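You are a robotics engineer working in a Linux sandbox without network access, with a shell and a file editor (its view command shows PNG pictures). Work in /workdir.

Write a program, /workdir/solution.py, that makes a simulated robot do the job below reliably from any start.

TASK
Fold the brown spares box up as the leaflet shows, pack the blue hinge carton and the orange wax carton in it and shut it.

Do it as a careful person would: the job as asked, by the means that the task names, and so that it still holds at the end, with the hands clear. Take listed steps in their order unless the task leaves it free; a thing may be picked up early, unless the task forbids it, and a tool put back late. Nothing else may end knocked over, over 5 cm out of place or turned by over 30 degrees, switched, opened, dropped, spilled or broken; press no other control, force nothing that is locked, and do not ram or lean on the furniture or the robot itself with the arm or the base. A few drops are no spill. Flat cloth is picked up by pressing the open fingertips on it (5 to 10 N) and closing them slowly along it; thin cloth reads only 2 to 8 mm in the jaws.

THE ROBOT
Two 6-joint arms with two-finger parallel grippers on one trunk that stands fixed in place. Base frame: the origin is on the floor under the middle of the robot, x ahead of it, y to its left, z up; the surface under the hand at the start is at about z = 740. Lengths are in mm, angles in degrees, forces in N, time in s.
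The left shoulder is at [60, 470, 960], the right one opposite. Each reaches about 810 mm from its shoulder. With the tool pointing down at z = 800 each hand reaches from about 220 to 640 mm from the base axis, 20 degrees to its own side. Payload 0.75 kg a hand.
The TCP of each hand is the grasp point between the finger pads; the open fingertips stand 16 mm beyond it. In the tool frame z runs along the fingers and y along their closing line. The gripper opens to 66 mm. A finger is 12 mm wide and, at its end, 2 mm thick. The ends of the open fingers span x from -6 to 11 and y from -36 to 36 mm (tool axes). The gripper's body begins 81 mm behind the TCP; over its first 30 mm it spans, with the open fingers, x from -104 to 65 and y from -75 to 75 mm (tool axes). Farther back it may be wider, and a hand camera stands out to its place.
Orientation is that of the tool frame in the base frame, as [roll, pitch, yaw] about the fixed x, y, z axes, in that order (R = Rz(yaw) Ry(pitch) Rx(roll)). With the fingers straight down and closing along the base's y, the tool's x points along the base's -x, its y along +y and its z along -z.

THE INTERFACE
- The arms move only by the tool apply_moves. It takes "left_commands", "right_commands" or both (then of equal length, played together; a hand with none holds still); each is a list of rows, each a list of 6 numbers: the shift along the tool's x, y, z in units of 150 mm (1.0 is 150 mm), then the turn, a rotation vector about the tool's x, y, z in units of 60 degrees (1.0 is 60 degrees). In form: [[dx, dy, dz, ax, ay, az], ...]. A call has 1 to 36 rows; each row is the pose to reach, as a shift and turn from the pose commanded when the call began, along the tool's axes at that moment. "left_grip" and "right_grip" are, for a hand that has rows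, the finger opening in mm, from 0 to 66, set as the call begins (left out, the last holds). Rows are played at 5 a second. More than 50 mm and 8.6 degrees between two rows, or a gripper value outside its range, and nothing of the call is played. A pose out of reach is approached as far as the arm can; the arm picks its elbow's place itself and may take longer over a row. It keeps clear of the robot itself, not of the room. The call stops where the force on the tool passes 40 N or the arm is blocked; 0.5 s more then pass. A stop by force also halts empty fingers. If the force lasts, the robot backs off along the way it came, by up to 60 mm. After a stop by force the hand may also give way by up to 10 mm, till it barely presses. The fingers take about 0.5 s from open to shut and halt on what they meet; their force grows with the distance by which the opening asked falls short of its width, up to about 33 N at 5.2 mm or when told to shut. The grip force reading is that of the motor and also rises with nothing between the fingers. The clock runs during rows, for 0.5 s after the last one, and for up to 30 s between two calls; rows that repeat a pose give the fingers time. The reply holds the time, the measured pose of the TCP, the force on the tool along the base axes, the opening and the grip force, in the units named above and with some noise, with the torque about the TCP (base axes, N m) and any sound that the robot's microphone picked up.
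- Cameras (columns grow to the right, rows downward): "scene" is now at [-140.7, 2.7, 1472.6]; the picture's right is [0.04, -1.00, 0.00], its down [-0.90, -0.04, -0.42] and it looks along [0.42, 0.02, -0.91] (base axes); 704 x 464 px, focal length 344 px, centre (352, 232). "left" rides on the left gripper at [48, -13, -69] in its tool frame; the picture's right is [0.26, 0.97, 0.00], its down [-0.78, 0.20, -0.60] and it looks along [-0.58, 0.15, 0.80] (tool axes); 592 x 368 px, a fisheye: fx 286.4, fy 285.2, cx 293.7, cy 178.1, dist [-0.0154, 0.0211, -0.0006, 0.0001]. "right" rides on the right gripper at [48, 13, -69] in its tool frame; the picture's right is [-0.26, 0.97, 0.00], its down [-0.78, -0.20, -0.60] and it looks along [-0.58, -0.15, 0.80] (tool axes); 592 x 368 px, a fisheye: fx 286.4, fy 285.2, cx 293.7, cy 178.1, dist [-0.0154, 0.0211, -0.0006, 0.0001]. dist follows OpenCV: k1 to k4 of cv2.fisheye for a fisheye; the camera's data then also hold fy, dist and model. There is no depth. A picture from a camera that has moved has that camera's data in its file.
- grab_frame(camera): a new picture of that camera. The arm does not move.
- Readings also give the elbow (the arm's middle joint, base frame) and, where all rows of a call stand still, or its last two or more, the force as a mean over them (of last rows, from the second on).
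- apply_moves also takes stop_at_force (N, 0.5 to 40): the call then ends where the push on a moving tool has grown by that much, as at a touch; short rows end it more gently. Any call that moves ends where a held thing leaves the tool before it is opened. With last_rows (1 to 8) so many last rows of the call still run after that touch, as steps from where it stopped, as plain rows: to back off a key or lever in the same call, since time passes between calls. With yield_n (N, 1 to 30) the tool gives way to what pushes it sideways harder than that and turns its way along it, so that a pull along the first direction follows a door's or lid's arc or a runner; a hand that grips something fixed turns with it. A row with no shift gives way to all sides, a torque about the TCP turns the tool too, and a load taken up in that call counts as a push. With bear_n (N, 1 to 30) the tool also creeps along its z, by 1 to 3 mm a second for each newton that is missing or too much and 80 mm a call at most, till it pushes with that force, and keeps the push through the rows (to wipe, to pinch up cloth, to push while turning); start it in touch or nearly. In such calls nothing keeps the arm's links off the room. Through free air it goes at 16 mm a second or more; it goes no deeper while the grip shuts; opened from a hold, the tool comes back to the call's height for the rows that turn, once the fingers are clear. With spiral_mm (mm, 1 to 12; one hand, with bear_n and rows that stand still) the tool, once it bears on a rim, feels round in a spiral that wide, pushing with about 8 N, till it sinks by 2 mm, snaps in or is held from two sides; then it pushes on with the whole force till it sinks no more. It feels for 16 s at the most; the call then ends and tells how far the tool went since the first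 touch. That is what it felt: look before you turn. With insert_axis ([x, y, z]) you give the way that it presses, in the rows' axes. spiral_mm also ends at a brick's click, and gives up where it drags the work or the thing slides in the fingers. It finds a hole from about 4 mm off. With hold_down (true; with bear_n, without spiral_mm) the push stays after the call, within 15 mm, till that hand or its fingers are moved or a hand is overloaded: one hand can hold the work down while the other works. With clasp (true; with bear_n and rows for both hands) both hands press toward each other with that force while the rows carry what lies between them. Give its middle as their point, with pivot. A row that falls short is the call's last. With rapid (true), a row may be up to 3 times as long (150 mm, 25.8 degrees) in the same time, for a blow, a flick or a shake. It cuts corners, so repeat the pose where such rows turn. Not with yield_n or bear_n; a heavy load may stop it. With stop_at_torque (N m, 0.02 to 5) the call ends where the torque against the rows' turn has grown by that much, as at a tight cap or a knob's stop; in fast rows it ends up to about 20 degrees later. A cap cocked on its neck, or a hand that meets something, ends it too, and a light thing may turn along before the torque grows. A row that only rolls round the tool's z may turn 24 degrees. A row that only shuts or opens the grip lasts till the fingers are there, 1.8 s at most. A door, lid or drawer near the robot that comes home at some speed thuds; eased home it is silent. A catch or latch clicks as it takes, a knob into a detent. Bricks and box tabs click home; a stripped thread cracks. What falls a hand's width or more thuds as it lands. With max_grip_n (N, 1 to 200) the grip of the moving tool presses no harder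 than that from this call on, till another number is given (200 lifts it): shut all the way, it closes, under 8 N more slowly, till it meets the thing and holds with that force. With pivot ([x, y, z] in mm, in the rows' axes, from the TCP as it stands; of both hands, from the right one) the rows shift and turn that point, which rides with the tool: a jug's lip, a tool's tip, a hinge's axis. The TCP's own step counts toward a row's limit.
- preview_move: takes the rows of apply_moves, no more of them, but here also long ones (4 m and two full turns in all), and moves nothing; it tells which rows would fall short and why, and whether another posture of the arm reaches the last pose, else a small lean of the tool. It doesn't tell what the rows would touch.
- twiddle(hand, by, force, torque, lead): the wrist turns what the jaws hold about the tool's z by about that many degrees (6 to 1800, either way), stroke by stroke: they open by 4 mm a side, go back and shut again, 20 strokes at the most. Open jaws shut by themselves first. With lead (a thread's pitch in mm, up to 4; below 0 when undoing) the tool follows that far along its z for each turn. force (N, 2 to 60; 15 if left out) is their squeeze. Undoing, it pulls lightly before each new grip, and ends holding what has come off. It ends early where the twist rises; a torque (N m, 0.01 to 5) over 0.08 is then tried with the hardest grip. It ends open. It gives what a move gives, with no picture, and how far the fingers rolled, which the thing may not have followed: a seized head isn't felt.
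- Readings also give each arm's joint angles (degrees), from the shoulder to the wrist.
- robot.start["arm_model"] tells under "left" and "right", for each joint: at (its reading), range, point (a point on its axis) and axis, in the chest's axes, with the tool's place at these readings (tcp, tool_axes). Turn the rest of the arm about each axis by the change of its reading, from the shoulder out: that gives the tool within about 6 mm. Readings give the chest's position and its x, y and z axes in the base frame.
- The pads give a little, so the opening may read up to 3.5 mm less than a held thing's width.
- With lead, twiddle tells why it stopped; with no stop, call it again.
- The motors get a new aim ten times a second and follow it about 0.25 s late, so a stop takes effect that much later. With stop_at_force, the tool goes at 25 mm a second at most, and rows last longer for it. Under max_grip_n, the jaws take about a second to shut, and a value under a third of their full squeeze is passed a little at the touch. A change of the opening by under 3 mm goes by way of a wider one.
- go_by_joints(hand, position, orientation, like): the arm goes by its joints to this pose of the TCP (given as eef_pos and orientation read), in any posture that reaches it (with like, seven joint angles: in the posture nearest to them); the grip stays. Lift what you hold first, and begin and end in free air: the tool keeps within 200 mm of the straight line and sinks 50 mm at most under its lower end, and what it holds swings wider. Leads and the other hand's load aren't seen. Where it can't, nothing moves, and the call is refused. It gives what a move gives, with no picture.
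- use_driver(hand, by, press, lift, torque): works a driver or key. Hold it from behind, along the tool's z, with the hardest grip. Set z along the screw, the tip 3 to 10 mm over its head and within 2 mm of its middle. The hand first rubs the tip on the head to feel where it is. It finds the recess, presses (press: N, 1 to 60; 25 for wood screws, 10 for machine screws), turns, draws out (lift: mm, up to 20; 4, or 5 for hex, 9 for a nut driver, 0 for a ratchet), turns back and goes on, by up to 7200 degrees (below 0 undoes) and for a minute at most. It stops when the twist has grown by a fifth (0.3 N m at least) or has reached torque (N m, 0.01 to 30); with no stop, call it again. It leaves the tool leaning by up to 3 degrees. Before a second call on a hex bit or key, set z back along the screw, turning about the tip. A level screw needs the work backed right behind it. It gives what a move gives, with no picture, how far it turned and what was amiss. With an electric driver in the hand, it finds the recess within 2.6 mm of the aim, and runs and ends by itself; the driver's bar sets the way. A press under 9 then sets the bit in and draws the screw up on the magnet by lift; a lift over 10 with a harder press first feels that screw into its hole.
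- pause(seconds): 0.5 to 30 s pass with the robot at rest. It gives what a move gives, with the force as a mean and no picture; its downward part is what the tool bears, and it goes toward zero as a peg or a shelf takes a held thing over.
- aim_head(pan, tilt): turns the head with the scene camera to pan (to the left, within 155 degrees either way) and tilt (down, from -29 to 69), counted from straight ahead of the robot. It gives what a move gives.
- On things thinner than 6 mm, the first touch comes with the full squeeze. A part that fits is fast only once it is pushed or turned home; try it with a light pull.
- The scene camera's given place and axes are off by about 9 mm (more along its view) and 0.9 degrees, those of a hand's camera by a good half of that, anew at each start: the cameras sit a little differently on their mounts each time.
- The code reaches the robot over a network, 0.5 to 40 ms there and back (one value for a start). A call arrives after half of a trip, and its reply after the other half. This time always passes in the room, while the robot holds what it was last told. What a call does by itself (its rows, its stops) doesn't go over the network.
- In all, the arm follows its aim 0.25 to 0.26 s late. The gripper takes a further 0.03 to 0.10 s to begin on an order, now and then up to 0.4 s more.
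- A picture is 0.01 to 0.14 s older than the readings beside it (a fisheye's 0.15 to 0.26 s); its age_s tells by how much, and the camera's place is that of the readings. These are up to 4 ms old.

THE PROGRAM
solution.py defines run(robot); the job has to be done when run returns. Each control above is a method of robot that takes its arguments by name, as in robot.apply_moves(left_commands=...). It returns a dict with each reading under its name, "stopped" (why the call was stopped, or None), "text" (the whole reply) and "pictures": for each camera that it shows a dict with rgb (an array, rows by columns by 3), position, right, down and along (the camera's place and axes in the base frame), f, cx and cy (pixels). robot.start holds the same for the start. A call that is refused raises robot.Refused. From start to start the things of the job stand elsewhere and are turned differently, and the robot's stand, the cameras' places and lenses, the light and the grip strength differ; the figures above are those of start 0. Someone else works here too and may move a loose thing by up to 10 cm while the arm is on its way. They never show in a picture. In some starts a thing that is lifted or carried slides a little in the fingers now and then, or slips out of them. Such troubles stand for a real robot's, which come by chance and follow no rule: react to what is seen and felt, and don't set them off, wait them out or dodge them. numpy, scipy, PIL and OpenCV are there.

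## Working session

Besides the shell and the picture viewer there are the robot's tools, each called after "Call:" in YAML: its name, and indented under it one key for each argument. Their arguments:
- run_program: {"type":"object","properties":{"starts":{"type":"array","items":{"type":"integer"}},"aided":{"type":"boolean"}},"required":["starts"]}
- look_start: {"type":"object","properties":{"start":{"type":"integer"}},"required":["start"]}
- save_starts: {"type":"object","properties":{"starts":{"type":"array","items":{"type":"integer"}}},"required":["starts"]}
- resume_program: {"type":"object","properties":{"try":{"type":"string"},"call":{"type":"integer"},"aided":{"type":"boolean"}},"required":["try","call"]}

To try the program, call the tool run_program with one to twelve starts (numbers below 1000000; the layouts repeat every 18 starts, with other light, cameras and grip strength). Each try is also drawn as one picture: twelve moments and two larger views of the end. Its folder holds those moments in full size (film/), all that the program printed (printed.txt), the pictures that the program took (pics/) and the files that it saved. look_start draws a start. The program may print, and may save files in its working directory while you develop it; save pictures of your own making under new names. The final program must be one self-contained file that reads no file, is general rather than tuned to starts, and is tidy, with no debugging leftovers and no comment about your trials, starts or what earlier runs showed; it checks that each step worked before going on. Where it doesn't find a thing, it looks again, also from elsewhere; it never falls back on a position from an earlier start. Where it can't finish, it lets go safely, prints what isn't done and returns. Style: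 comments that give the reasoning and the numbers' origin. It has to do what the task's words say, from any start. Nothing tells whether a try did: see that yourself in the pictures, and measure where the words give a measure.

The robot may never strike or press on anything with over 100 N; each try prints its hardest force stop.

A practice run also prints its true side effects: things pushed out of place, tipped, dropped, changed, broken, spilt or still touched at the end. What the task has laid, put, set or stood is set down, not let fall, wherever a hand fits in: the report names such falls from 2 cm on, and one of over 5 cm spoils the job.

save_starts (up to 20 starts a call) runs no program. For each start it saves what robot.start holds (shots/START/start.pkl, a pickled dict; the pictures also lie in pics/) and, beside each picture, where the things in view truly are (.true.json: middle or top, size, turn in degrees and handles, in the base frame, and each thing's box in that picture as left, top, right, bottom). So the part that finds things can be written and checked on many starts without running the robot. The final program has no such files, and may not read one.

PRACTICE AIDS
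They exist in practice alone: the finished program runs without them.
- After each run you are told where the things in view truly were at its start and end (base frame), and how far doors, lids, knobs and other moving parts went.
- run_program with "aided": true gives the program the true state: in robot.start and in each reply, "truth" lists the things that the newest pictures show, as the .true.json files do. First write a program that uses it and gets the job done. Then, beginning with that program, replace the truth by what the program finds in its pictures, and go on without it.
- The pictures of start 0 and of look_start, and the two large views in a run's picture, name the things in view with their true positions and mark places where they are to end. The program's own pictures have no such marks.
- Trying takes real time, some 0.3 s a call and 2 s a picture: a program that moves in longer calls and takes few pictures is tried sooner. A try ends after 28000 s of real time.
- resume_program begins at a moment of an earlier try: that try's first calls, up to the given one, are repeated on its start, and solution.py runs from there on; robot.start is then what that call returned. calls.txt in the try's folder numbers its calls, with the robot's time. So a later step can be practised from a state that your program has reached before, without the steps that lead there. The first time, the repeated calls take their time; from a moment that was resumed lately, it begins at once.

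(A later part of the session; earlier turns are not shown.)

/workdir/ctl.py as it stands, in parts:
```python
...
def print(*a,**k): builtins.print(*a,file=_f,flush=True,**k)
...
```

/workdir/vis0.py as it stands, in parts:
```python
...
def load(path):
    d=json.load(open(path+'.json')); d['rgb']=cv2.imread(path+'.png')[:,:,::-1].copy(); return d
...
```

```bash
cd /workdir && cat model.py flat.py vis0.py calib_fit.py
```

```text
def _rect(u0,u1,v0,v1): return [(u0,v0),(u1,v0),(u1,v1),(u0,v1)]
def _sym(p): return p+[(u,-v) for u,v in p[::-1]]
PAN={'base':(None,(0,0),(1,0),_rect(-66.5,66.5,-108.3,108.3)),
 'fw':('base',(-66.5,0),(-1,0),_rect(-129,-66.5,-105,105)),
 'bw':('base',(66.5,0),(1,0),_rect(66.5,129.8,-105,105)),
 'l':('bw',(129.8,0),(1,0),_rect(129.8,259,-97.6,97.6)),
 'tf':('l',(259,0),(1,0),_sym([(259,94),(292,94),(308,87),(315,70)]))}
for _k,_s in (('l',1),('r',-1)):
    _m=lambda p,f=1:[(u*f,v*_s) for u,v in p]
    _ear=[(69,105),(70,164),(74,168),(111,168),(123.5,143),(126.5,105)]
    PAN[_k+'fe']=('fw',(0,105*_s),(0,_s),_m(_ear,-1)); PAN[_k+'be']=('bw',(0,105*_s),(0,_s),_m(_ear))
    PAN[_k+'ow']=('base',(0,108.3*_s),(0,_s),_m(_rect(-66.5,66.5,108.3,171.3)))
    PAN[_k+'wt']=(_k+'ow',(0,171.3*_s),(0,_s),_m(_rect(-63,63,171.3,178.1)))
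    PAN[_k+'iw']=(_k+'wt',(0,178.1*_s),(0,_s),_m([(-63,178.1),(63,178.1),(60,239.7),(-60,239.7)]))
    PAN[_k+'lw']=('l',(0,97.6*_s),(0,_s),_m([(130,97.6),(134,112),(147,127),(168,142),(190,152),(233,152),(251,97.6)]))
def place(ang):
    T={}
    for n,(par,h,d,poly) in PAN.items():
        if par is None: T[n]=(np.eye(3),np.zeros(3)); continue
        R=rot([d[1],-d[0],0],ang.get(n,0)); c=V(*h,1.5); R0,t0=T[par]; T[n]=(R0@R,R0@(c-R@c)+t0)
    return T
def on(ang,n,u,v,w=0): R,t=place(ang)[n]; return R@V(u,v,1.5+w)+t
def _boxpts(x,y,z,d=8):
    g=[np.linspace(a,b,int(abs(b-a)/d)+2) for a,b in (x,y,z)]; P=np.stack(np.meshgrid(*g),-1).reshape(-1,3)
    return P[np.isin(P[:,0],x)|np.isin(P[:,1],y)|np.isin(P[:,2],z)]
def hand(w,h):
    o={}
    for s,n in ((1,'f+'),(-1,'f-')):
        P=[]
        for d in list(np.arange(0,75,2.))+[80,88,96]:
            xs=np.linspace(-3.3-d*.335,7.5+d*.305,9) if d<76 else np.linspace(-19,21,9)
            P+=[(x,s*(w/2+y),16-d) for x in xs for y in np.linspace(min(d*.11,10),min(1.8+d*.44,28),4)]
        o[n]=np.array(P)
    o['rail']=_boxpts((-30,30),(-76,76),(-112,-80)); o['cam']=_boxpts((30,72),(-13*SIDE[h]-12,-13*SIDE[h]+12),(-101,-69))
    o['d405']=np.r_[_boxpts((-118,-59),(-21,21),(-150,-99)),_boxpts((-60,22),(-25,25),(-145,-112))]
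    o['wrist']=_boxpts((-25,25),(-35,35),(-230,-140))
    return o
def pdist(P,T,poly):
    Q=(P-T[1])@T[0]-[0,0,1.5]; A=np.array(poly,float); B=np.roll(A,-1,0); D=B-A; E=Q[:,None,:2]-A
    t=np.clip((E*D).sum(-1)/(D*D).sum(-1),0,1); d=np.linalg.norm(E-t[...,None]*D,axis=-1).min(1)
    c=D[:,0]*E[...,1]-D[:,1]*E[...,0]; d[(c>0).all(1)|(c<0).all(1)]=0
    return np.hypot(d,Q[:,2])-1.5
def clear(ang,hands,cx=None,lim=8,B=np.eye(3)):
    """hands: {h:(tip point,R,tip,w)} in box frame; lists what is nearer than lim"""
    from scipy.spatial import cKDTree
    T=place(ang); o=[]; W={}
    for h,(p,R,tip,w) in hands.items():
        W[h]={n:(P-tip)@R.T+p for n,P in hand(w,h).items()}
        for n,P in W[h].items():
            far=np.linalg.norm(P-p,axis=1)>14
            for k in PAN:
                d=pdist(P[far],T[k],PAN[k][3]); i=d.argmin()
                if d[i]<(-1.3 if n[0]=='f' else lim): o.append(f'{h[0]}.{n}-{k} {d[i]:.0f}'+(f'@{np.linalg.norm(P[far][i]-p):.0f}' if n[0]=='f' else ''))
            if P[far,2].min()<(0 if n[0]=='f' else lim): o.append(f'{h[0]}.{n}-table {P[:,2].min():.0f}')
            if cx:
                d=np.hypot(np.maximum(P@B[0]+cx-176,0),np.maximum(abs(P[:,2]-72)-23,0)).min()
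                if d<15: o.append(f'{h[0]}.{n}-chest {d:.0f}')
    if len(W)==2:
        d=min((cKDTree(A).query(B)[0].min(),a,b) for a,A in W['left'].items() for b,B in W['right'].items())
        if d[0]<35: o.append(f'HANDS {d[0]:.0f} {d[1]} {d[2]}')
    return o
def aim(az,el,roll=0):
    """tool pointing along azimuth az (0=+u, 90=+v), el below the horizontal; roll 0 = camera mount on top"""
    return rot('z',az)@rot('y',el)@TOOL@rot('z',roll)
from vis0 import *
HALF=[(315,0),(315,70),(308,87),(292,94),(259,94),(251,98),(232,152),(192,152),(168,143),(146,126),(130,103),(127,140),(112,168),(70,168),(66.5,171.3),(61,172),(61,239.7),(-61,239.7),(-61,172),(-66.5,171.3),(-70,168),(-112,168),(-127,140),(-129,105),(-129,0)]
OUT=np.array(HALF+[(u,-v) for u,v in HALF[::-1]],float)
CRE=[((-66.5,-100),(-66.5,100)),((66.5,-100),(66.5,100)),((129.7,-95),(129.7,95)),((259,-90),(259,90))]
EDG=[((315,-65),(315,65)),((-129,100),(-129,20)),((-129,-20),(-129,-100))]
SLOT=[]
for s in (1,-1):
    CRE+=[((135,97.6*s),(248,97.6*s)),((72,105*s),(124,105*s)),((-72,105*s),(-124,105*s)),((-58,174.7*s),(58,174.7*s)),((-15,108.3*s),(15,108.3*s))]
    for e in [((20,239.7),(-20,239.7)),((62.7,182),(60.3,234)),((-60.3,234),(-62.7,182)),((110,168),(75,168)),((-75,168),(-110,168)),((230,152),(194,152))]:
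        EDG.append(tuple((u,v*s) for u,v in e)[::s])
    SLOT+=[((68,112*s),(68,160*s)),((-68,112*s),(-68,160*s)),((25,101.9*s),(46,101.9*s)),((-25,101.9*s),(-46,101.9*s))]
def pieces(lines,kind,L=30):
    o=[]
    for a,b in lines:
        a=np.r_[a,0.];b=np.r_[b,0.]; n=max(1,round(np.linalg.norm(b-a)/L))
        o+=[(a+(b-a)*k/n,a+(b-a)*(k+1)/n,kind) for k in range(n)]
    return o
SEG=pieces(CRE,0)+pieces(EDG,1)+pieces(SLOT,2)
def feats(p):
    r=p['rgb'].astype('float32'); L=np.log(r+5); Ls=cv2.GaussianBlur(L,(0,0),1.5)
    g=L.mean(-1); ch=L[...,1]-0.6*L[...,0]-0.4*L[...,2]; rb=Ls[...,0]-Ls[...,2]; gs=Ls.mean(-1)
    bright=gs>np.percentile(gs,60); ref=np.median(rb[bright]); gm=np.median(gs[bright])
    bad=((rb<ref-0.35)|(rb>ref+0.5)|(gs<gm-0.65)).astype('uint8')
    bad=cv2.dilate(cv2.morphologyEx(bad,cv2.MORPH_OPEN,np.ones((9,9))),np.ones((13,13)))
    return np.dstack([g,ch,1-bad]).astype('float32')
def samp(F,q): 
    sh=q.shape[:-1]; q=q.reshape(sh[0],-1,2).astype('float32')
    return cv2.remap(F,q[...,0],q[...,1],cv2.INTER_LINEAR).reshape(*sh,-1)
from scipy.ndimage import gaussian_filter1d as gf
def moved(pose,x,about=None):
    R=Rot.from_rotvec(np.radians(x[3:6])).as_matrix(); a=pose[0] if about is None else about
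    return a+R@(pose[0]-a)+x[:3],R@pose[1]
def fit(p,pose,F=None,ranges=(20,12,6,4,3)):
    F=feats(p) if F is None else F
    A=np.array([s[0] for s in SEG]);B=np.array([s[1] for s in SEG]);K=np.array([s[2] for s in SEG])
    T=(B-A)/np.linalg.norm(B-A,axis=1)[:,None]; N=np.cross(T,[0,0,1.]); M=(A+B)/2
    for rg in ranges:
        o=np.arange(-rg-7,rg+7.1,0.5); t=np.linspace(0,1,24)
        P=A[:,None,None]+(B-A)[:,None,None]*t[None,None,:,None]+N[:,None,None]*o[None,:,None,None]
        S=samp(F,proj(p,P,pose)); ok=S[...,2].min(2)>0.99
        g=S[...,0].mean(2); ch=S[...,1].mean(2)
        resp=np.where(K[:,None]==1,gf(ch,3,axis=1,order=1)*7.5/0.04,(gf(g,3,axis=1)-gf(g,10,axis=1))/-0.04)
        ok=cv2.erode(ok.astype('uint8'),np.ones((1,25)))>0
        resp=np.where(ok&(np.abs(o)<=rg),resp,-1); i=resp.argmax(1); n=np.arange(len(i)); sc=resp[n,i]
        good=(sc>0.35)&(resp[n,i-1]>-1)&(resp[n,np.minimum(i+1,len(o)-1)]>-1)
        if good.sum()<8: return pose,0,9
        q=proj(p,(M+N*o[i][:,None])[good],pose)
        def res(x):
            ps=moved(pose,x); a=proj(p,(M-T)[good],ps); b=proj(p,(M+T)[good],ps); d=(b-a)/np.linalg.norm(b-a,axis=1)[:,None]
            return np.r_[d[:,0]*(q-a)[:,1]-d[:,1]*(q-a)[:,0],x/[20,20,20,5,5,5]]
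        r=least_squares(res,np.zeros(6),loss='cauchy',f_scale=rg/4); pose=moved(pose,r.x); e=np.abs(r.fun[:-6])
    fit.obs=((M-T)[good],(M+T)[good],q)
    return pose,(e<1.5).sum(),np.median(e)
def coarse(p,pose,F,S=3.):
    us=np.arange(-200,380,S); vs=np.arange(-310,310,S); U,V=np.meshgrid(us,vs,indexing='ij'); G=np.stack([U,V,0*U],-1)
    px=lambda a:np.round((np.array(a)[:,::-1]-[vs[0],us[0]])/S*16).astype('int32')
    m=cv2.fillPoly(np.zeros(U.shape,'float32'),[px(OUT)],1,shift=4); c=cv2.polylines(np.zeros(U.shape,'float32'),[px(l) for l in CRE+SLOT],False,1,shift=4)
    bl=lambda a,s:cv2.GaussianBlur(a,(0,0),s)
    T=np.dstack([-(bl(c,1)-bl(c,3))*4,bl(m,1)-bl(m,5)])[18:-18,18:-18]; best=(-1,)
    for yaw in np.arange(-9,9.1,1.5):
        ps=moved(pose,np.r_[0,0,0,0,0,yaw]); I=samp(F,proj(p,G,ps)); w=(I[...,2]>0.99).astype('float32')
        hp=lambda a,s:w*(a-bl(a*w,s)/(bl(w,s)+1e-3))
        I=np.dstack([np.clip(hp(I[...,0],3),-.06,.06),np.clip(hp(I[...,1],5),-.03,.03)*2])
        C=cv2.matchTemplate(I,T,cv2.TM_CCORR); k=np.unravel_index(C.argmax(),C.shape)
        if C[k]>best[0]: best=(C[k],(ps[0]-np.r_[(np.array(k)-18)*S,0],ps[1]))
    return best[1]
def locate(p,pose):
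    F=feats(p); return fit(p,coarse(p,pose,F),F,(12,8,5,3,3))
fit.obs=None
import numpy as np, cv2, pickle, json
from scipy.spatial.transform import Rotation as Rot
from scipy.optimize import least_squares
np.set_printoptions(precision=1, suppress=True, linewidth=200)
def load(path):
    d=json.load(open(path+'.json')); d['rgb']=cv2.imread(path+'.png')[:,:,::-1].copy(); return d
def campose(p):
    R=np.array([p['right'],p['down'],p['along']]).T
    return np.array(p['position'],float), Rot.from_matrix(R).as_matrix()
def proj(p,P,pose=None):
    c,R=pose or campose(p)
    Q=(np.asarray(P,float)-c)@R
    if p.get('model')=='fisheye':
        r=np.hypot(Q[...,0],Q[...,1])+1e-9; th=np.arctan2(r,Q[...,2]); k=p['dist']
        td=th*(1+k[0]*th**2+k[1]*th**4+k[2]*th**6+k[3]*th**8)
        return np.stack([p['cx']+p['f']*td*Q[...,0]/r,p['cy']+p['fy']*td*Q[...,1]/r],-1)
    return np.stack([p['cx']+p['f']*Q[...,0]/Q[...,2],p['cy']+p['f']*Q[...,1]/Q[...,2]],-1)
def boxT(c,yaw):
    return np.array([c[0],c[1],743.]),Rot.from_euler('z',yaw+90,degrees=True).as_matrix()
def rect(p,pose,u0=-140,u1=330,v0=-260,v1=260,s=2):
    U,V=np.meshgrid(np.arange(u1,u0,-1/s),np.arange(v1,v0,-1/s),indexing='ij')
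    q=proj(p,np.stack([U,V,0*U],-1),pose).astype('float32')
    return cv2.remap(p['rgb'],q[...,0],q[...,1],cv2.INTER_CUBIC)
def inbox(p,T):
    c,R=campose(p); return T[1].T@(c-T[0]),T[1].T@R
from flat import *
exec(open('kin.py').read())
np.set_printoptions(precision=2)
def grav(h,q):
    p,R,ax,pts=fk(h,q,True)
    ms=[(0.8,pts[1]+0.7*(pts[2]-pts[1]),1),(0.85,pts[2]+0.6*(pts[3]-pts[2]),2),(0.9,pts[3]+0.45*(p-pts[3]),4)]
    return np.array([sum(m*np.cross((c-pts[j])/1000,[0,0,-9.81])@ax[j] for m,c,k in ms if k>=j) for j in range(6)])
for run in ['008_start3','008_start21']:
  L=pickle.load(open(f'runs/{run}/log.pkl','rb')); T=boxT([304,30],-93.3)
  for H in SIDE:
    D=[]
    for h,p,r,c in L:
        if h!=H or p is None: continue
        P=np.array(r[h+'_eef_pos']);R=Rot.from_euler('xyz',r[h+'_orientation'],degrees=True).as_matrix(); q=ik(h,P,R,jq(r,h))
        cp=campose(p); D.append(dict(p=p,q=q,F=feats(p),m=(R.T@(cp[0]-P),R.T@cp[1]),g=grav(h,q)))
    def pred(d,x):
        dq=x[:6].copy(); dq[[1,2,3,4]]+=x[12:16]*d['g'][[1,2,3,4]]; dq[[3,4]]+=x[16:18]*np.tanh(d['g'][[3,4]]/0.05)
        P,R=fk(H,d['q']+dq); m=moved(d['m'],x[6:12])
        return T[1].T@(P+R@m[0]-T[0]),T[1].T@R@m[1]
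    x=np.zeros(18)
    def res(x,sig):
        o=[]
        for d in D:
            if d['n']<nmin: continue
            ps=pred(d,x); A,B,q=d['obs']; a=proj(d['p'],A,ps); b=proj(d['p'],B,ps); t=(b-a)/np.linalg.norm(b-a,axis=1)[:,None]
            o.append(t[:,0]*(q-a)[:,1]-t[:,1]*(q-a)[:,0])
        return np.r_[np.concatenate(o),x/sig]
    full=np.array([3]*6+[3]*3+[.5]*3+[1]*6,float)
    for it in range(3):
        nmin=22 if it==0 else 12
        for d in D:
            d['ps'],d['n'],e=locate(d['p'],pred(d,x)) if it==0 else fit(d['p'],pred(d,x),d['F'],(8,5,3)); d['obs']=fit.obs
        r=least_squares(res,x,args=(full,),loss='soft_l1'); x=r.x
    print(run,H,[d['n'].item() if d['n'] else 0 for d in D],np.std([d['m'][0] for d in D],0))
    for name,off in [('full',[]),('noback',[16,17]),('noflex',range(12,18))]:
        sig=full.copy(); sig[list(off)]=1e-4; x0=x.copy(); x0[list(off)]=0
        r=least_squares(res,x0,args=(sig,),loss='soft_l1',x_scale=sig)
        print(' ',name,np.median(np.abs(r.fun)).round(2),r.x[:6],r.x[6:12],r.x[12:],'poserr',np.median([np.abs(pred(d,r.x)[0]-d['ps'][0]) for d in D if d['n']>22],0))
```

```bash
cd /workdir; cat mock.py mk.py wrap.py plan.py lg.py mont.py; cat e9.py
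```

```text
"""Kinematic stand-in for the robot: catches typos, row limits and reach before a real try."""
import sys,os,pickle,json,runpy,numpy as np
from scipy.spatial.transform import Rotation as Rot
exec(open('/workdir/kin.py').read())
class Mock:
    class Refused(Exception): pass
    def __init__(s,n):
        s.start=pickle.load(open(f'/workdir/shots/{n}/start.pkl','rb'))
        s.start['truth']=json.load(open(f'/workdir/shots/{n}/pics/000_scene.true.json'))['things']
        s.start['truth']+=[{'name':'brown spares box '+' '.join(n),'now':0} for n in 'fw l tf rlw'.split()]
        for t in s.start['truth']:
            if 'now' in t: t['now']=float(os.environ.get('ANG',40))
        s.st=dict(s.start); s.n=0; s.pics=0
        s.c={h:(np.array(s.st[h+'_eef_pos']),Rot.from_euler('xyz',s.st[h+'_orientation'],degrees=True).as_matrix()) for h in SIDE}
        s.q={h:jq(s.st,h) for h in SIDE}
    def set(s,ang,C,B):
        s.start['truth']=s.st['truth']=[t for t in s.start['truth'] if 'carton' in t['name']]+[{'name':'brown spares box','centre':list(C),'yaw':np.degrees(np.arctan2(B[1,0],B[0,0]))-90,'tilt':0}]+[{'name':'brown spares box '+' '.join(n),'now':ang.get(n,0)} for n in 'fw bw l tf'.split()+[a+c for a in 'lr' for c in 'fe be ow wt iw lw'.split()]]
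    def apply_moves(s,**k):
        s.n+=1; s.st=dict(s.st)
        for h in SIDE:
            rows=k.get(h+'_commands')
            if rows is None: continue
            json.dumps(k); assert 1<=len(rows)<=36
            p0,R0=s.c[h]; warn=None
            for r in rows:
                assert len(r)==6
                p=p0+R0@np.array(r[:3])*150; R=R0@Rot.from_rotvec(np.radians(60)*np.array(r[3:])).as_matrix()
                assert np.linalg.norm(p-s.c[h][0])<=50 and np.degrees(Rot.from_matrix(R@s.c[h][1].T).magnitude())<=8.6,(h,s.n)
                s.c[h]=p,R; q=ik(h,p,R,s.q[h])
                if q is None or q[2]<12: warn=f'reach {p.round()}'
                else:
                    if q[1]>70 or q[2]>178 or q[4]>126 or q[4]<-105 or abs(q[3])>175 or abs(q[5])>175: warn=f'limit {q.round()}'
                    if np.abs(q-s.q[h]).max()>25: warn=f'jump {s.q[h].round()} {q.round()}'
                    s.q[h]=q
            if warn: print('MOCK call',s.n,h,warn)
            s.st[h+'_eef_pos']=list(p); s.st[h+'_orientation']=list(Rot.from_matrix(R).as_euler('xyz',degrees=True))
            s.st[h+'_joint angles']=[round(float(x),1) for x in np.insert(s.q[h],2,0)]
            if h+'_grip' in k: s.st[h+'_grip_width']=k[h+'_grip']
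        s.st['t']+=0.5+0.2*len(k.get('left_commands') or k['right_commands'])
        return s.st
    def go_by_joints(s,hand,position,orientation,like=None):
        s.c[hand]=np.array(position),Rot.from_euler('xyz',orientation,degrees=True).as_matrix(); s.q[hand]=ik(hand,*s.c[hand],None if like is None else np.delete(like,2))
        return s.apply_moves(**{hand+'_commands':[[0]*6]})
    def grab_frame(s,camera): s.n+=1; s.pics+=1; return {'pictures':{camera:s.start['pictures'][camera]},'truth':s.start['truth']}
    def aim_head(s,pan,tilt): s.n+=1; return s.st
    def pause(s,seconds): s.n+=1; return s.st
    def preview_move(s,**k): return {'text':''}
if __name__=='__main__':
    m=Mock(int(sys.argv[1]) if len(sys.argv)>1 else 3); os.makedirs('/tmp/mock',exist_ok=True); os.chdir('/tmp/mock')
    runpy.run_path('/workdir/solution.py')['run'](m); print('mock ok',m.n,'calls',m.pics,'pics',round(m.st['t']),'s')
# usage: mk.py exp.py [run call]  -> solution.py for an experiment (optionally resumed), then mock it
import sys,glob,pickle,os
st=None
if len(sys.argv)>2:
    n=int(sys.argv[3]); st=(n,pickle.load(open(glob.glob(f'runs/{sys.argv[2]}*')[0]+'/saved.pkl','rb'))[n])
open('solution.py','w').write(open('ctl.py').read()+open('kin.py').read()+open('model.py').read()+open('prim.py').read()+open(sys.argv[1]).read()+f'STATE={st!r}\n'+open('wrap.py').read())
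os.system('python3 mock.py')
def run(robot):
    import traceback,builtins
    b=Bot(robot)
    if STATE:
        b.n=STATE[0]; A,b.tip,b.C,b.B,b.ang=pickle.loads(STATE[1])
        for h in A:
            vars(b.a[h]).update(A[h])
            if type(robot).__name__=='Mock': robot.c[h]=A[h]['cmd']; robot.q[h]=A[h]['q']; robot.st[h+'_grip_width']=A[h]['w']; robot.set(b.ang,b.C,b.B); b.last=robot.st
    try: main(b)
    except Exception: builtins.print(traceback.format_exc()[-160:])
    pickle.dump(b.saved,open('saved.pkl','wb')); pickle.dump(b.pics,open('pics.pkl','wb'))
import os; os.makedirs('/tmp/mock',exist_ok=True); os.chdir('/tmp/mock')
for f in ('ctl','kin','model'): exec(open(f'/workdir/{f}.py').read())
print=builtins.print
def chk(tag,ang,hands,C=(310,0),yaw=0):
    o=''
    for h,(p,R,tip,w) in hands.items():
        B=rot('z',yaw); q=ik(h,V(*C,740)+B@(p-R@tip),B@R); o+=f' {h[0]}{None if q is None else q.round().astype(int).tolist()}'
    print(tag,o,*clear(ang,hands,C[0],B=rot('z',yaw)),sep=' | ')
import functools
@functools.lru_cache(None)
def hpts(w,h):
    H=hand(w,h); return np.r_[H['f+'][::2],H['f-'][::2]],np.concatenate([H[k] for k in ('rail','cam','d405','wrist')])[::2]
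def score(h,ang,p,R,tip,w,C,yaw,skip=()):
    B=rot('z',yaw); q=ik(h,V(*C,740)+B@(p-R@tip),B@R)
    if q is None or q[1]>67 or q[2]<25 or q[4]>120 or abs(q[3])>168 or abs(q[5])>168: return None
    Fi,Bo=[(X-tip)@R.T+p for X in hpts(w,h)]; d=np.linalg.norm(Fi-p,axis=1); Fi=Fi[d>14]; d=d[d>14]
    body=min(Bo[:,2].min(),np.hypot(np.maximum(Bo@B[0]+C[0]-176,0),np.maximum(abs(Bo[:,2]-72)-23,0)).min()-10)
    if body<3: return None
    if OBST[0] is not None: body=min(body,OBST[0].query(np.r_[Fi[::3],Bo],distance_upper_bound=80)[0].min()-10)
    if body<3: return None
    T=place(ang); fin=(Fi[:,2]/d).min()
    for k in PAN:
        if k in ('base','lwt','rwt'): continue
        body=min(body,pdist(Bo,T[k],PAN[k][3]).min())
        if body<3: return None
        if k not in skip: fin=min(fin,(pdist(Fi,T[k],PAN[k][3])/d).min())
    return body,np.degrees(fin),q
def best(h,ang,p,tip=TIP,w=0,C=(425,0),yaw=0,AZ=range(-30,151,12),EL=range(30,91,10),RO=range(-180,180,22),skip=(),n=8):
    o=[]
    for az in AZ:
        for el in EL:
            for ro in RO:
                r=score(h,ang,p,aim(-SIDE[h]*az,el,ro),tip,w,C,yaw,skip)
                if r: o.append((min(r[0],r[2][4]-3,r[1]*2+15),az,el,ro,*r))
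    for s,az,el,ro,b,f,q in sorted(o,key=lambda x:-x[0])[:n]: print(f'  az{az} el{el} ro{ro}: body {b:.0f} fing {f:.0f} q',q.round().astype(int))
OBST=[None]
def obstacles(L):
    from scipy.spatial import cKDTree
    OBST[0]=cKDTree(np.concatenate([(X-tip)@R.T+p for h,p,R,tip,w in L for X in hpts(w,h)])) if L else None
import sys,glob,re
# prints a run's log, showing only the angles and box pose that changed
last={}
for i,l in enumerate(open(glob.glob(f'runs/{sys.argv[1]}*')[0]+'/log.txt')):
    l=re.sub(' +',' ',l.rstrip()).replace('[ ','[')
    def ch(m):
        k,v=m.group(1),m.group(2); same=k in last and (abs(int(last[k])-int(v))<2 if k!='box' else last[k]==v)
        if not same: last[k]=v
        return '' if same else m.group(0)
    l=re.sub(r' (\w+)=(-?\d+)(?= |$)',ch,l); l=re.sub(r' (box) (\S+ y\S+ t\d+)',ch,l)
    l=re.sub(r'(-?\d+\.\d*)(?=[ \]])',lambda m:str(round(float(m.group(1)))),l) if l[:1]=='#' and len(sys.argv)<4 else l
    if i+1>=int(sys.argv[2] if len(sys.argv)>2 else 1): print(l.replace(' ]',']'))
import sys,cv2,glob,numpy as np
# usage: mont.py run scale cols [from to]
run=glob.glob(f'runs/{sys.argv[1]}*')[0]; sc=float(sys.argv[2]); cols=int(sys.argv[3])
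fs=sorted(f for f in glob.glob(run+'/pics/*.png') if '/000_' not in f)
if len(sys.argv)>4: fs=eval('fs['+sys.argv[4]+']') if ':' in sys.argv[4] else [fs[int(i)] for i in sys.argv[4].split(',')]
ims=[]
for f in fs:
    im=cv2.imread(f)
    if 'scene' in f: im=cv2.resize(im[130:314,204:500],(592,368),interpolation=cv2.INTER_CUBIC)
    else: im=im[::-1,::-1]
    im=(255*(im/255)**0.8).astype('uint8')
    im=cv2.resize(im,None,fx=sc,fy=sc,interpolation=cv2.INTER_CUBIC if sc>1 else cv2.INTER_AREA)
    cv2.putText(im,f.split('/')[-1][:-4],(3,14),0,0.5,(0,255,255),1); ims.append(im)
while len(ims)%cols: ims.append(0*ims[0])
cv2.imwrite('v/a.png',np.vstack([np.hstack(ims[i:i+cols]) for i in range(0,len(ims),cols)]))
def close(b,h,f1=112):
    s=SIDE[h]; W=44; bw=angs(b).get('bw',88); l0=angs(b).get('l',0); f0=angs(b).get('tf',62); v=15*s
    R=lambda p,el=78:rot('y',-p)@aim(-90*s,el); b.tip[h]=V(4,-s*W/2,16)
    def at(l,f,off=1.5,N=0,T=0,bw=90): return (on({'bw':bw,'l':l,'tf':f},'tf',259+32,v,-off),R(max(l-33,-5),np.interp(l,[0,28],[62,78])),V(-cd(l),0,-sd(l))*N+V(sd(l),0,-cd(l))*T)
    p=at(l0,f0,12,bw=bw); b.jt(h,(p[0]+V(0,90*s,30),p[1]),W); b.mv(h,p,tag='over flap')
    b.mv(h,[at(14,f0+10,N=1.5,T=2),at(22,90,N=1.5,T=6),at(28,f1,N=1.5,T=8)],step=12,tag='bend',ang={'l':28,'tf':f1})
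    b.tip[h]=V(4,-s*37/2,16); b.mv(h,[at(28,f1,N=1.5,T=8)]*2,35,max_grip_n=200,tag='pinch'); b.mv(h,at(28,f1,N=1.5),tag='free')
    for a,c in ((28,60),(60,75)): b.mv(h,[at(l,f1,N=2) for l in arc(a,c,6)],tag=f'l{c}',ang={'l':c})
    b.tip[h]=V(4,s*37/2,16); P=lambda l:on({'bw':90,'l':l},'l',227,v,-1.5)
    b.mv(h,(P(77),R(0),-UP*2),tag='upright',ang={'tf':95}); b.mv(h,None,60,tag='open'); b.mv(h,(P(91),R(-8),-UP*6),step=8,tag='shut',ang={'l':90,'tf':88}); b.wait(20)
    b.mv(h,(P(91)+UP*10,),tag='ease'); b.mv(h,(P(91)+UP*60,),tag='off')
def main(b):
    rebox(b); close(b,'right'); away(b,'right'); b.wait(10); b.pic('scene')
```

```bash
cd /workdir && ls runs runs/050* runs/050*/film runs/047*/ shots/0 shots/0/pics; cat shots/0/pics/000_scene.true.json | head -c 5000
```

```text
runs:
002_start1
003_start0
004_start3
005_start3
006_start3
007_start21
007_start3
008_start21
008_start3
009_start3
010_start3
011_start3
012_start3
012_start7
013_start3
013_start7
014_start3
015_start3
016_start3
017_start3
018_start3
019_start3
020_start3
021_start3
022_start3
023_start3
024_start3
025_start3
026_start3
027_start3
028_start3
029_start3
030_start3
031_start3
032_start3
033_start3
034_start3
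035_start3
036_start3
037_start3
038_start3
039_start3
040_start3
041_start3
042_start3
043_start3
044_start3
045_start3
046_start3
047_start3
048_start3
049_start3
050_start3

runs/047_start3/:
calls.txt
film
film.png
log.txt
pics
pics.pkl
printed.txt
saved.pkl
solution.py

runs/050_start3:
calls.txt
film
film.png
log.txt
pics
pics.pkl
printed.txt
saved.pkl
solution.py

runs/050_start3/film:
00_468s.png
01_495s.png
02_495s.png
03_525s.png
04_525s.png
05_534s.png
06_534s.png
07_571s.png
08_571s.png
09_587s.png
10_587s.png
11_587s.png

shots/0:
pics
start.pkl

shots/0/pics:
000_left.json
000_left.png
000_left.true.json
000_right.json
000_right.png
000_right.true.json
000_scene.json
000_scene.png
000_scene.true.json
{"time_s": 0.0, "things": [{"name": "brown spares box", "centre": [314.0, 32.0, 741.0], "size": [216.0, 133.0, 3.0], "yaw": -121.0, "tilt": 0, "foot_top_z": [740.0, 743.0], "box": [297, 158, 400, 231]}, {"name": "blue hinge carton", "centre": [344.0, 340.0, 749.0], "size": [100.0, 52.0, 19.0], "yaw": -114.0, "tilt": 0, "foot_top_z": [740.0, 759.0], "box": [203, 162, 250, 197]}, {"name": "brown spares box inside", "top": [318.0, 30.0, 743.0], "size": [172.0, 106.0], "yaw": -121.0}, {"name": "orange wax carton", "centre": [314.0, -330.0, 749.0], "size": [90.0, 45.0, 18.0], "yaw": 132.0, "tilt": 0, "foot_top_z": [740.0, 758.0], "box": [478, 182, 519, 218]}, {"name": "brown spares box left wall top", "centre": [404.0, 182.0, 741.0], "moves": "turns", "axis": [0.86, -0.51, 0.0], "pivot": [402.0, 179.0, 741.0], "now": 0.0, "shut_open": [90.0, 0.0], "box": [276, 147, 308, 182]}, {"name": "brown spares box left front ear", "centre": [300.0, 197.0, 741.0], "handles": [[316.0, 216.0, 741.0]], "moves": "turns", "axis": [0.86, -0.51, 0.0], "pivot": [283.0, 172.0, 741.0], "now":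 -0.0, "shut_open": [90.0, 0.0], "box": [268, 185, 297, 213]}, {"name": "brown spares box left outer wall", "centre": [386.0, 152.0, 741.0], "moves": "turns", "axis": [0.86, -0.51, 0.0], "pivot": [370.0, 125.0, 741.0], "now": 0.0, "shut_open": [90.0, 0.0], "box": [277, 147, 328, 194]}, {"name": "brown spares box left inner wall", "centre": [422.0, 211.0, 741.0], "handles": [[434.0, 231.0, 741.0]], "moves": "turns", "axis": [0.86, -0.51, 0.0], "pivot": [406.0, 184.0, 741.0], "now": 0.0, "shut_open": [90.0, 0.0], "box": [258, 138, 306, 180]}, {"name": "brown spares box right outer wall", "centre": [242.0, -88.0, 741.0], "moves": "turns", "axis": [-0.86, 0.51, 0.0], "pivot": [258.0, -61.0, 741.0], "now": 0.0, "shut_open": [90.0, 0.0], "box": [377, 197, 424, 232]}, {"name": "brown spares box right wall top", "centre": [224.0, -118.0, 741.0], "moves": "turns", "axis": [-0.86, 0.51, 0.0], "pivot": [226.0, -115.0, 741.0], "now": 0.0, "shut_open": [90.0, 0.0], "box": [409, 211, 425, 232]}, {"name": "brown spares box right back ear", "centre": [328.0, -134.0, 741.0], "handles": [[312.0, -153.0, 741.0]], "moves": "turns", "axis": [-0.86, 0.51, 0.0], "pivot": [345.0, -109.0, 741.0], "now": 0.0, "shut_open": [90.0, 0.0], "box": [400, 180, 431, 207]}, {"name": "brown spares box right inner wall", "centre": [207.0, -148.0, 741.0], "handles": [[195.0, -168.0, 741.0]], "moves": "turns", "axis": [-0.86, 0.51, 0.0], "pivot": [223.0, -121.0, 741.0], "now": 0.0, "shut_open": [90.0, 0.0], "box": [412, 212, 447, 233]}, {"name": "brown spares box left back ear", "centre": [466.0, 98.0, 741.0], "handles": [[476.0, 121.0, 741.0]], "moves": "turns", "axis": [0.86, -0.51, 0.0], "pivot": [453.0, 71.0, 741.0], "now": 0.0, "shut_open": [90.0, 0.0], "box": [312, 137, 342, 158]}, {"name": "brown spares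 box front wall", "centre": [230.0, 82.0, 741.0], "moves": "turns", "axis": [0.51, 0.86, 0.0], "pivot": [257.0, 66.0, 741.0], "now": 0.0, "shut_open": [90.0, 0.0], "box": [283, 195, 357, 230]}, {"name": "brown spares box right front ear", "centre": [162.0, -34.0, 741.0], "handles": [[153.0, -57.0, 741.0]], "moves": "turns", "axis": [-0.86, 0.51, 0.0], "pivot": [175.0, -8.0, 741.0], "now": -0.0, "shut_open": [90.0, 0.0]}, {"name": "brown spares box right lid wing", "centre": [420.0, -172.0, 741.0], "handles": [[421.0, -199.0, 741.0]], "moves": "turns", "axis": [-0.86, 0.51, 0.0], "pivot": [430.0, -151.0, 741.0], "now": 0.0, "shut_open": [90.0, 0.0], "box": [410, 145, 447, 178]}]}
```

View /workdir/start0/pics/000_scene.png

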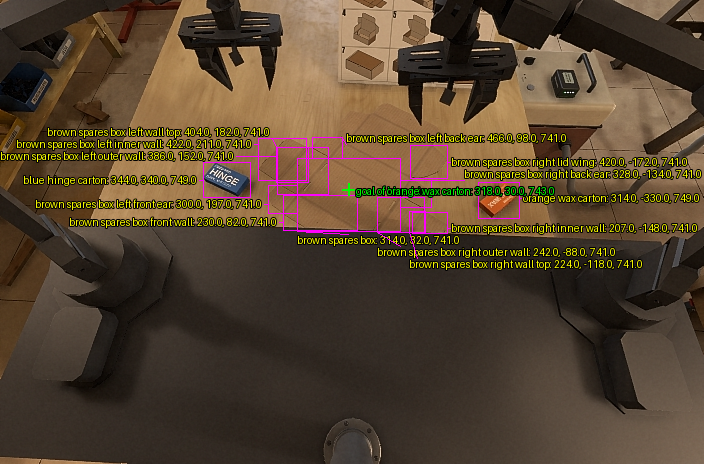

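View /workdir/runs/050_start3/film.png

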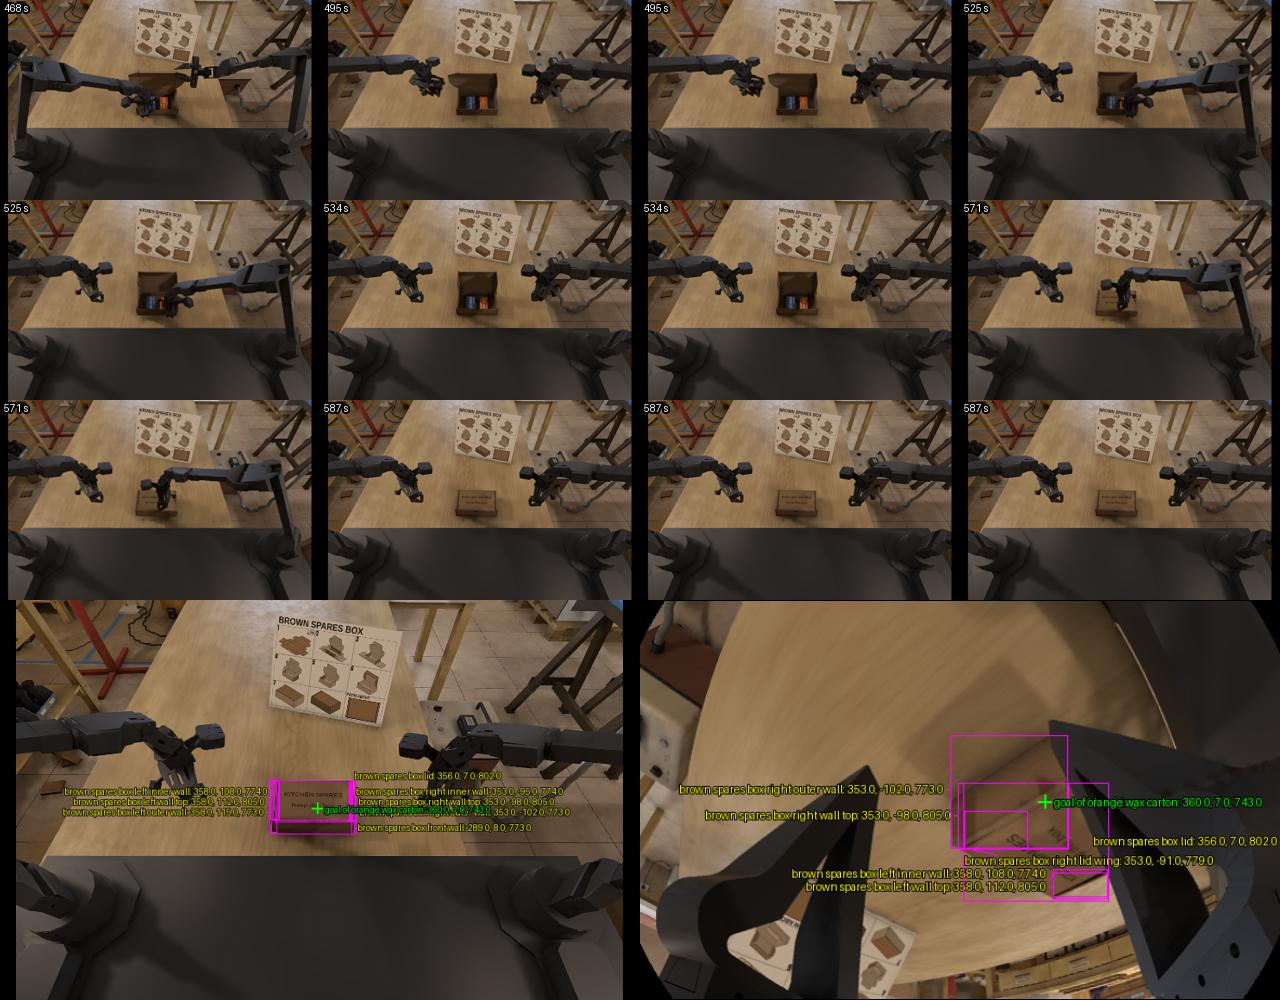

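```bash
cd /workdir && python3 - <<'E'
import json
for n in range(18):
    T={}
    for c in ('scene','left','right'):
        try:
            for t in json.load(open(f'shots/{n}/pics/000_{c}.true.json'))['things']: T[t['name']]=t
        except Exception as e: pass
    o=f'{n:2d} '
    for k in T:
        if not k.startswith('brown spares box ') :
            t=T[k]; o+=f"{k[:6]} {t.get('centre',t.get('top'))[:2]} y{t.get('yaw',0)+(90 if k.startswith('brown') else 0):.0f} | "
    print(o)
E
cat runs/050_start3/calls.txt | head -30; cat runs/050_start3/printed.txt
```

```text
 0 brown  [314.0, 32.0] y-31 | blue h [344.0, 340.0] y-114 | orange [314.0, -330.0] y132 | 
 1 brown  [342.0, 55.0] y38 | blue h [361.0, 361.0] y-173 | orange [458.0, -244.0] y-54 | 
 2 brown  [301.0, -116.0] y17 | blue h [240.0, 282.0] y-167 | orange [247.0, -415.0] y42 | 
 3 brown  [304.0, 30.0] y-3 | blue h [433.0, 365.0] y136 | orange [458.0, -264.0] y51 | 
 4 brown  [323.0, -35.0] y7 | blue h [309.0, 369.0] y-119 | orange [487.0, -360.0] y146 | 
 5 brown  [327.0, 47.0] y25 | blue h [431.0, 392.0] y-19 | orange [425.0, -275.0] y124 | 
 6 brown  [348.0, 142.0] y32 | blue h [398.0, 430.0] y151 | orange [399.0, -249.0] y51 | 
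 7 brown  [357.0, 13.0] y-33 | blue h [319.0, 422.0] y35 | orange [579.0, -344.0] y-177 | 
 8 brown  [266.0, -6.0] y-9 | blue h [310.0, 402.0] y28 | orange [461.0, -260.0] y-80 | 
 9 brown  [317.0, 32.0] y-30 | blue h [416.0, 393.0] y44 | orange [350.0, -379.0] y29 | 
10 brown  [300.0, 29.0] y-6 | blue h [343.0, 354.0] y82 | orange [306.0, -318.0] y164 | 
11 brown  [358.0, 20.0] y27 | blue h [368.0, 291.0] y166 | orange [398.0, -280.0] y38 | 
12 brown  [341.0, 122.0] y1 | blue h [498.0, 336.0] y79 | orange [380.0, -221.0] y-162 | 
13 brown  [324.0, 65.0] y19 | blue h [284.0, 465.0] y26 | orange [300.0, -294.0] y-122 | 
14 brown  [295.0, 38.0] y-25 | blue h [473.0, 330.0] y97 | orange [275.0, -303.0] y-147 | 
15 brown  [292.0, 29.0] y-6 | blue h [303.0, 360.0] y-152 | orange [298.0, -305.0] y-57 | 
16 brown  [320.0, -149.0] y-31 | blue h [265.0, 294.0] y-10 | orange [408.0, -461.0] y-1 | 
17 brown  [322.0, -34.0] y-26 | blue h [385.0, 331.0] y-161 | orange [401.0, -324.0] y-158 | 
1 1.1 s aim_head
2 2.5 s go_by_joints
3 4.0 s go_by_joints
4 4.1 s grab_frame
5 6.6 s apply_moves
6 7.5 s apply_moves
7 9.0 s apply_moves
8 10.0 s apply_moves
9 11.8 s apply_moves
10 12.9 s apply_moves
11 13.9 s apply_moves
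12 15.2 s apply_moves
13 17.7 s apply_moves
14 18.6 s apply_moves
15 20.2 s apply_moves
16 21.1 s apply_moves
17 23.2 s apply_moves
18 24.2 s apply_moves
19 25.1 s apply_moves
20 26.4 s apply_moves
21 30.9 s apply_moves
22 32.1 s apply_moves
23 33.6 s apply_moves
24 34.9 s apply_moves
25 36.8 s apply_moves
26 38.9 s apply_moves
27 43.0 s apply_moves
28 44.1 s apply_moves
29 45.1 s apply_moves
30 46.4 s apply_moves
```

```bash
cd /workdir && for r in runs/0[2-5]*; do echo -n "$r: "; ls $r/pics | grep png | grep -v '^000' | sed 's/.png//' | tr '\n' ' '; ls $r | grep pics.pkl | tr '\n' ' '; echo; done | cut -c1-230
```

```text
runs/020_start3: 030_right 031_left 038_right 039_left pics.pkl 
runs/021_start3: 033_scene 039_scene 040_left pics.pkl 
runs/022_start3: pics.pkl 
runs/023_start3: pics.pkl 
runs/024_start3: pics.pkl 
runs/025_start3: 004_scene pics.pkl 
runs/026_start3: 004_scene pics.pkl 
runs/027_start3: 004_scene pics.pkl 
runs/028_start3: 004_scene 048_scene 066_scene 073_scene pics.pkl 
runs/029_start3: 004_scene pics.pkl 
runs/030_start3: pics.pkl 
runs/031_start3: 100_scene 106_scene pics.pkl 
runs/032_start3: 107_scene pics.pkl 
runs/033_start3: 163_right pics.pkl 
runs/034_start3: pics.pkl 
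runs/035_start3: pics.pkl 
runs/036_start3: pics.pkl 
runs/037_start3: 190_left 193_left pics.pkl 
runs/038_start3: pics.pkl 
runs/039_start3: pics.pkl 
runs/040_start3: pics.pkl 
runs/041_start3: pics.pkl 
runs/042_start3: pics.pkl 
runs/043_start3: pics.pkl 
runs/044_start3: pics.pkl 
runs/045_start3: pics.pkl 
runs/046_start3: pics.pkl 
runs/047_start3: 254_scene 280_scene pics.pkl 
runs/048_start3: 281_scene 333_scene 348_scene pics.pkl 
runs/049_start3: 335_scene 350_scene pics.pkl 
runs/050_start3: 337_scene 354_scene pics.pkl ls: cannot access 'runs/022_start3/pics': No such file or directory
ls: cannot access 'runs/023_start3/pics': No such file or directory
ls: cannot access 'runs/024_start3/pics': No such file or directory
ls: cannot access 'runs/030_start3/pics': No such file or directory
ls: cannot access 'runs/034_start3/pics': No such file or directory
ls: cannot access 'runs/035_start3/pics': No such file or directory
ls: cannot access 'runs/036_start3/pics': No such file or directory
ls: cannot access 'runs/038_start3/pics': No such file or directory
ls: cannot access 'runs/039_start3/pics': No such file or directory
ls: cannot access 'runs/040_start3/pics': No such file or directory
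ls: cannot access 'runs/041_start3/pics': No such file or directory
ls: cannot access 'runs/042_start3/pics': No such file or directory
ls: cannot access 'runs/043_start3/pics': No such file or directory
ls: cannot access 'runs/044_start3/pics': No such file or directory
ls: cannot access 'runs/045_start3/pics': No such file or directory
ls: cannot access 'runs/046_start3/pics': No such file or directory
```

```bash
cd /workdir && python3 - <<'E'
import cv2,numpy as np
fs=['028_start3/pics/004_scene','028_start3/pics/066_scene','032_start3/pics/107_scene','047_start3/pics/254_scene','033_start3/pics/163_right','037_start3/pics/190_left']
ims=[]
for f in fs:
    im=cv2.imread('runs/'+f+'.png')
    if 'scene' in f: im=cv2.resize(im[120:304,204:500],(592,368),interpolation=cv2.INTER_CUBIC)
    else: im=im[::-1,::-1]
    ims.append((255*(im/255)**0.8).astype('uint8'))
cv2.imwrite('v/a.png',np.vstack([np.hstack(ims[i:i+2]) for i in (0,2,4)]))
E
```

```text
(no output)
```

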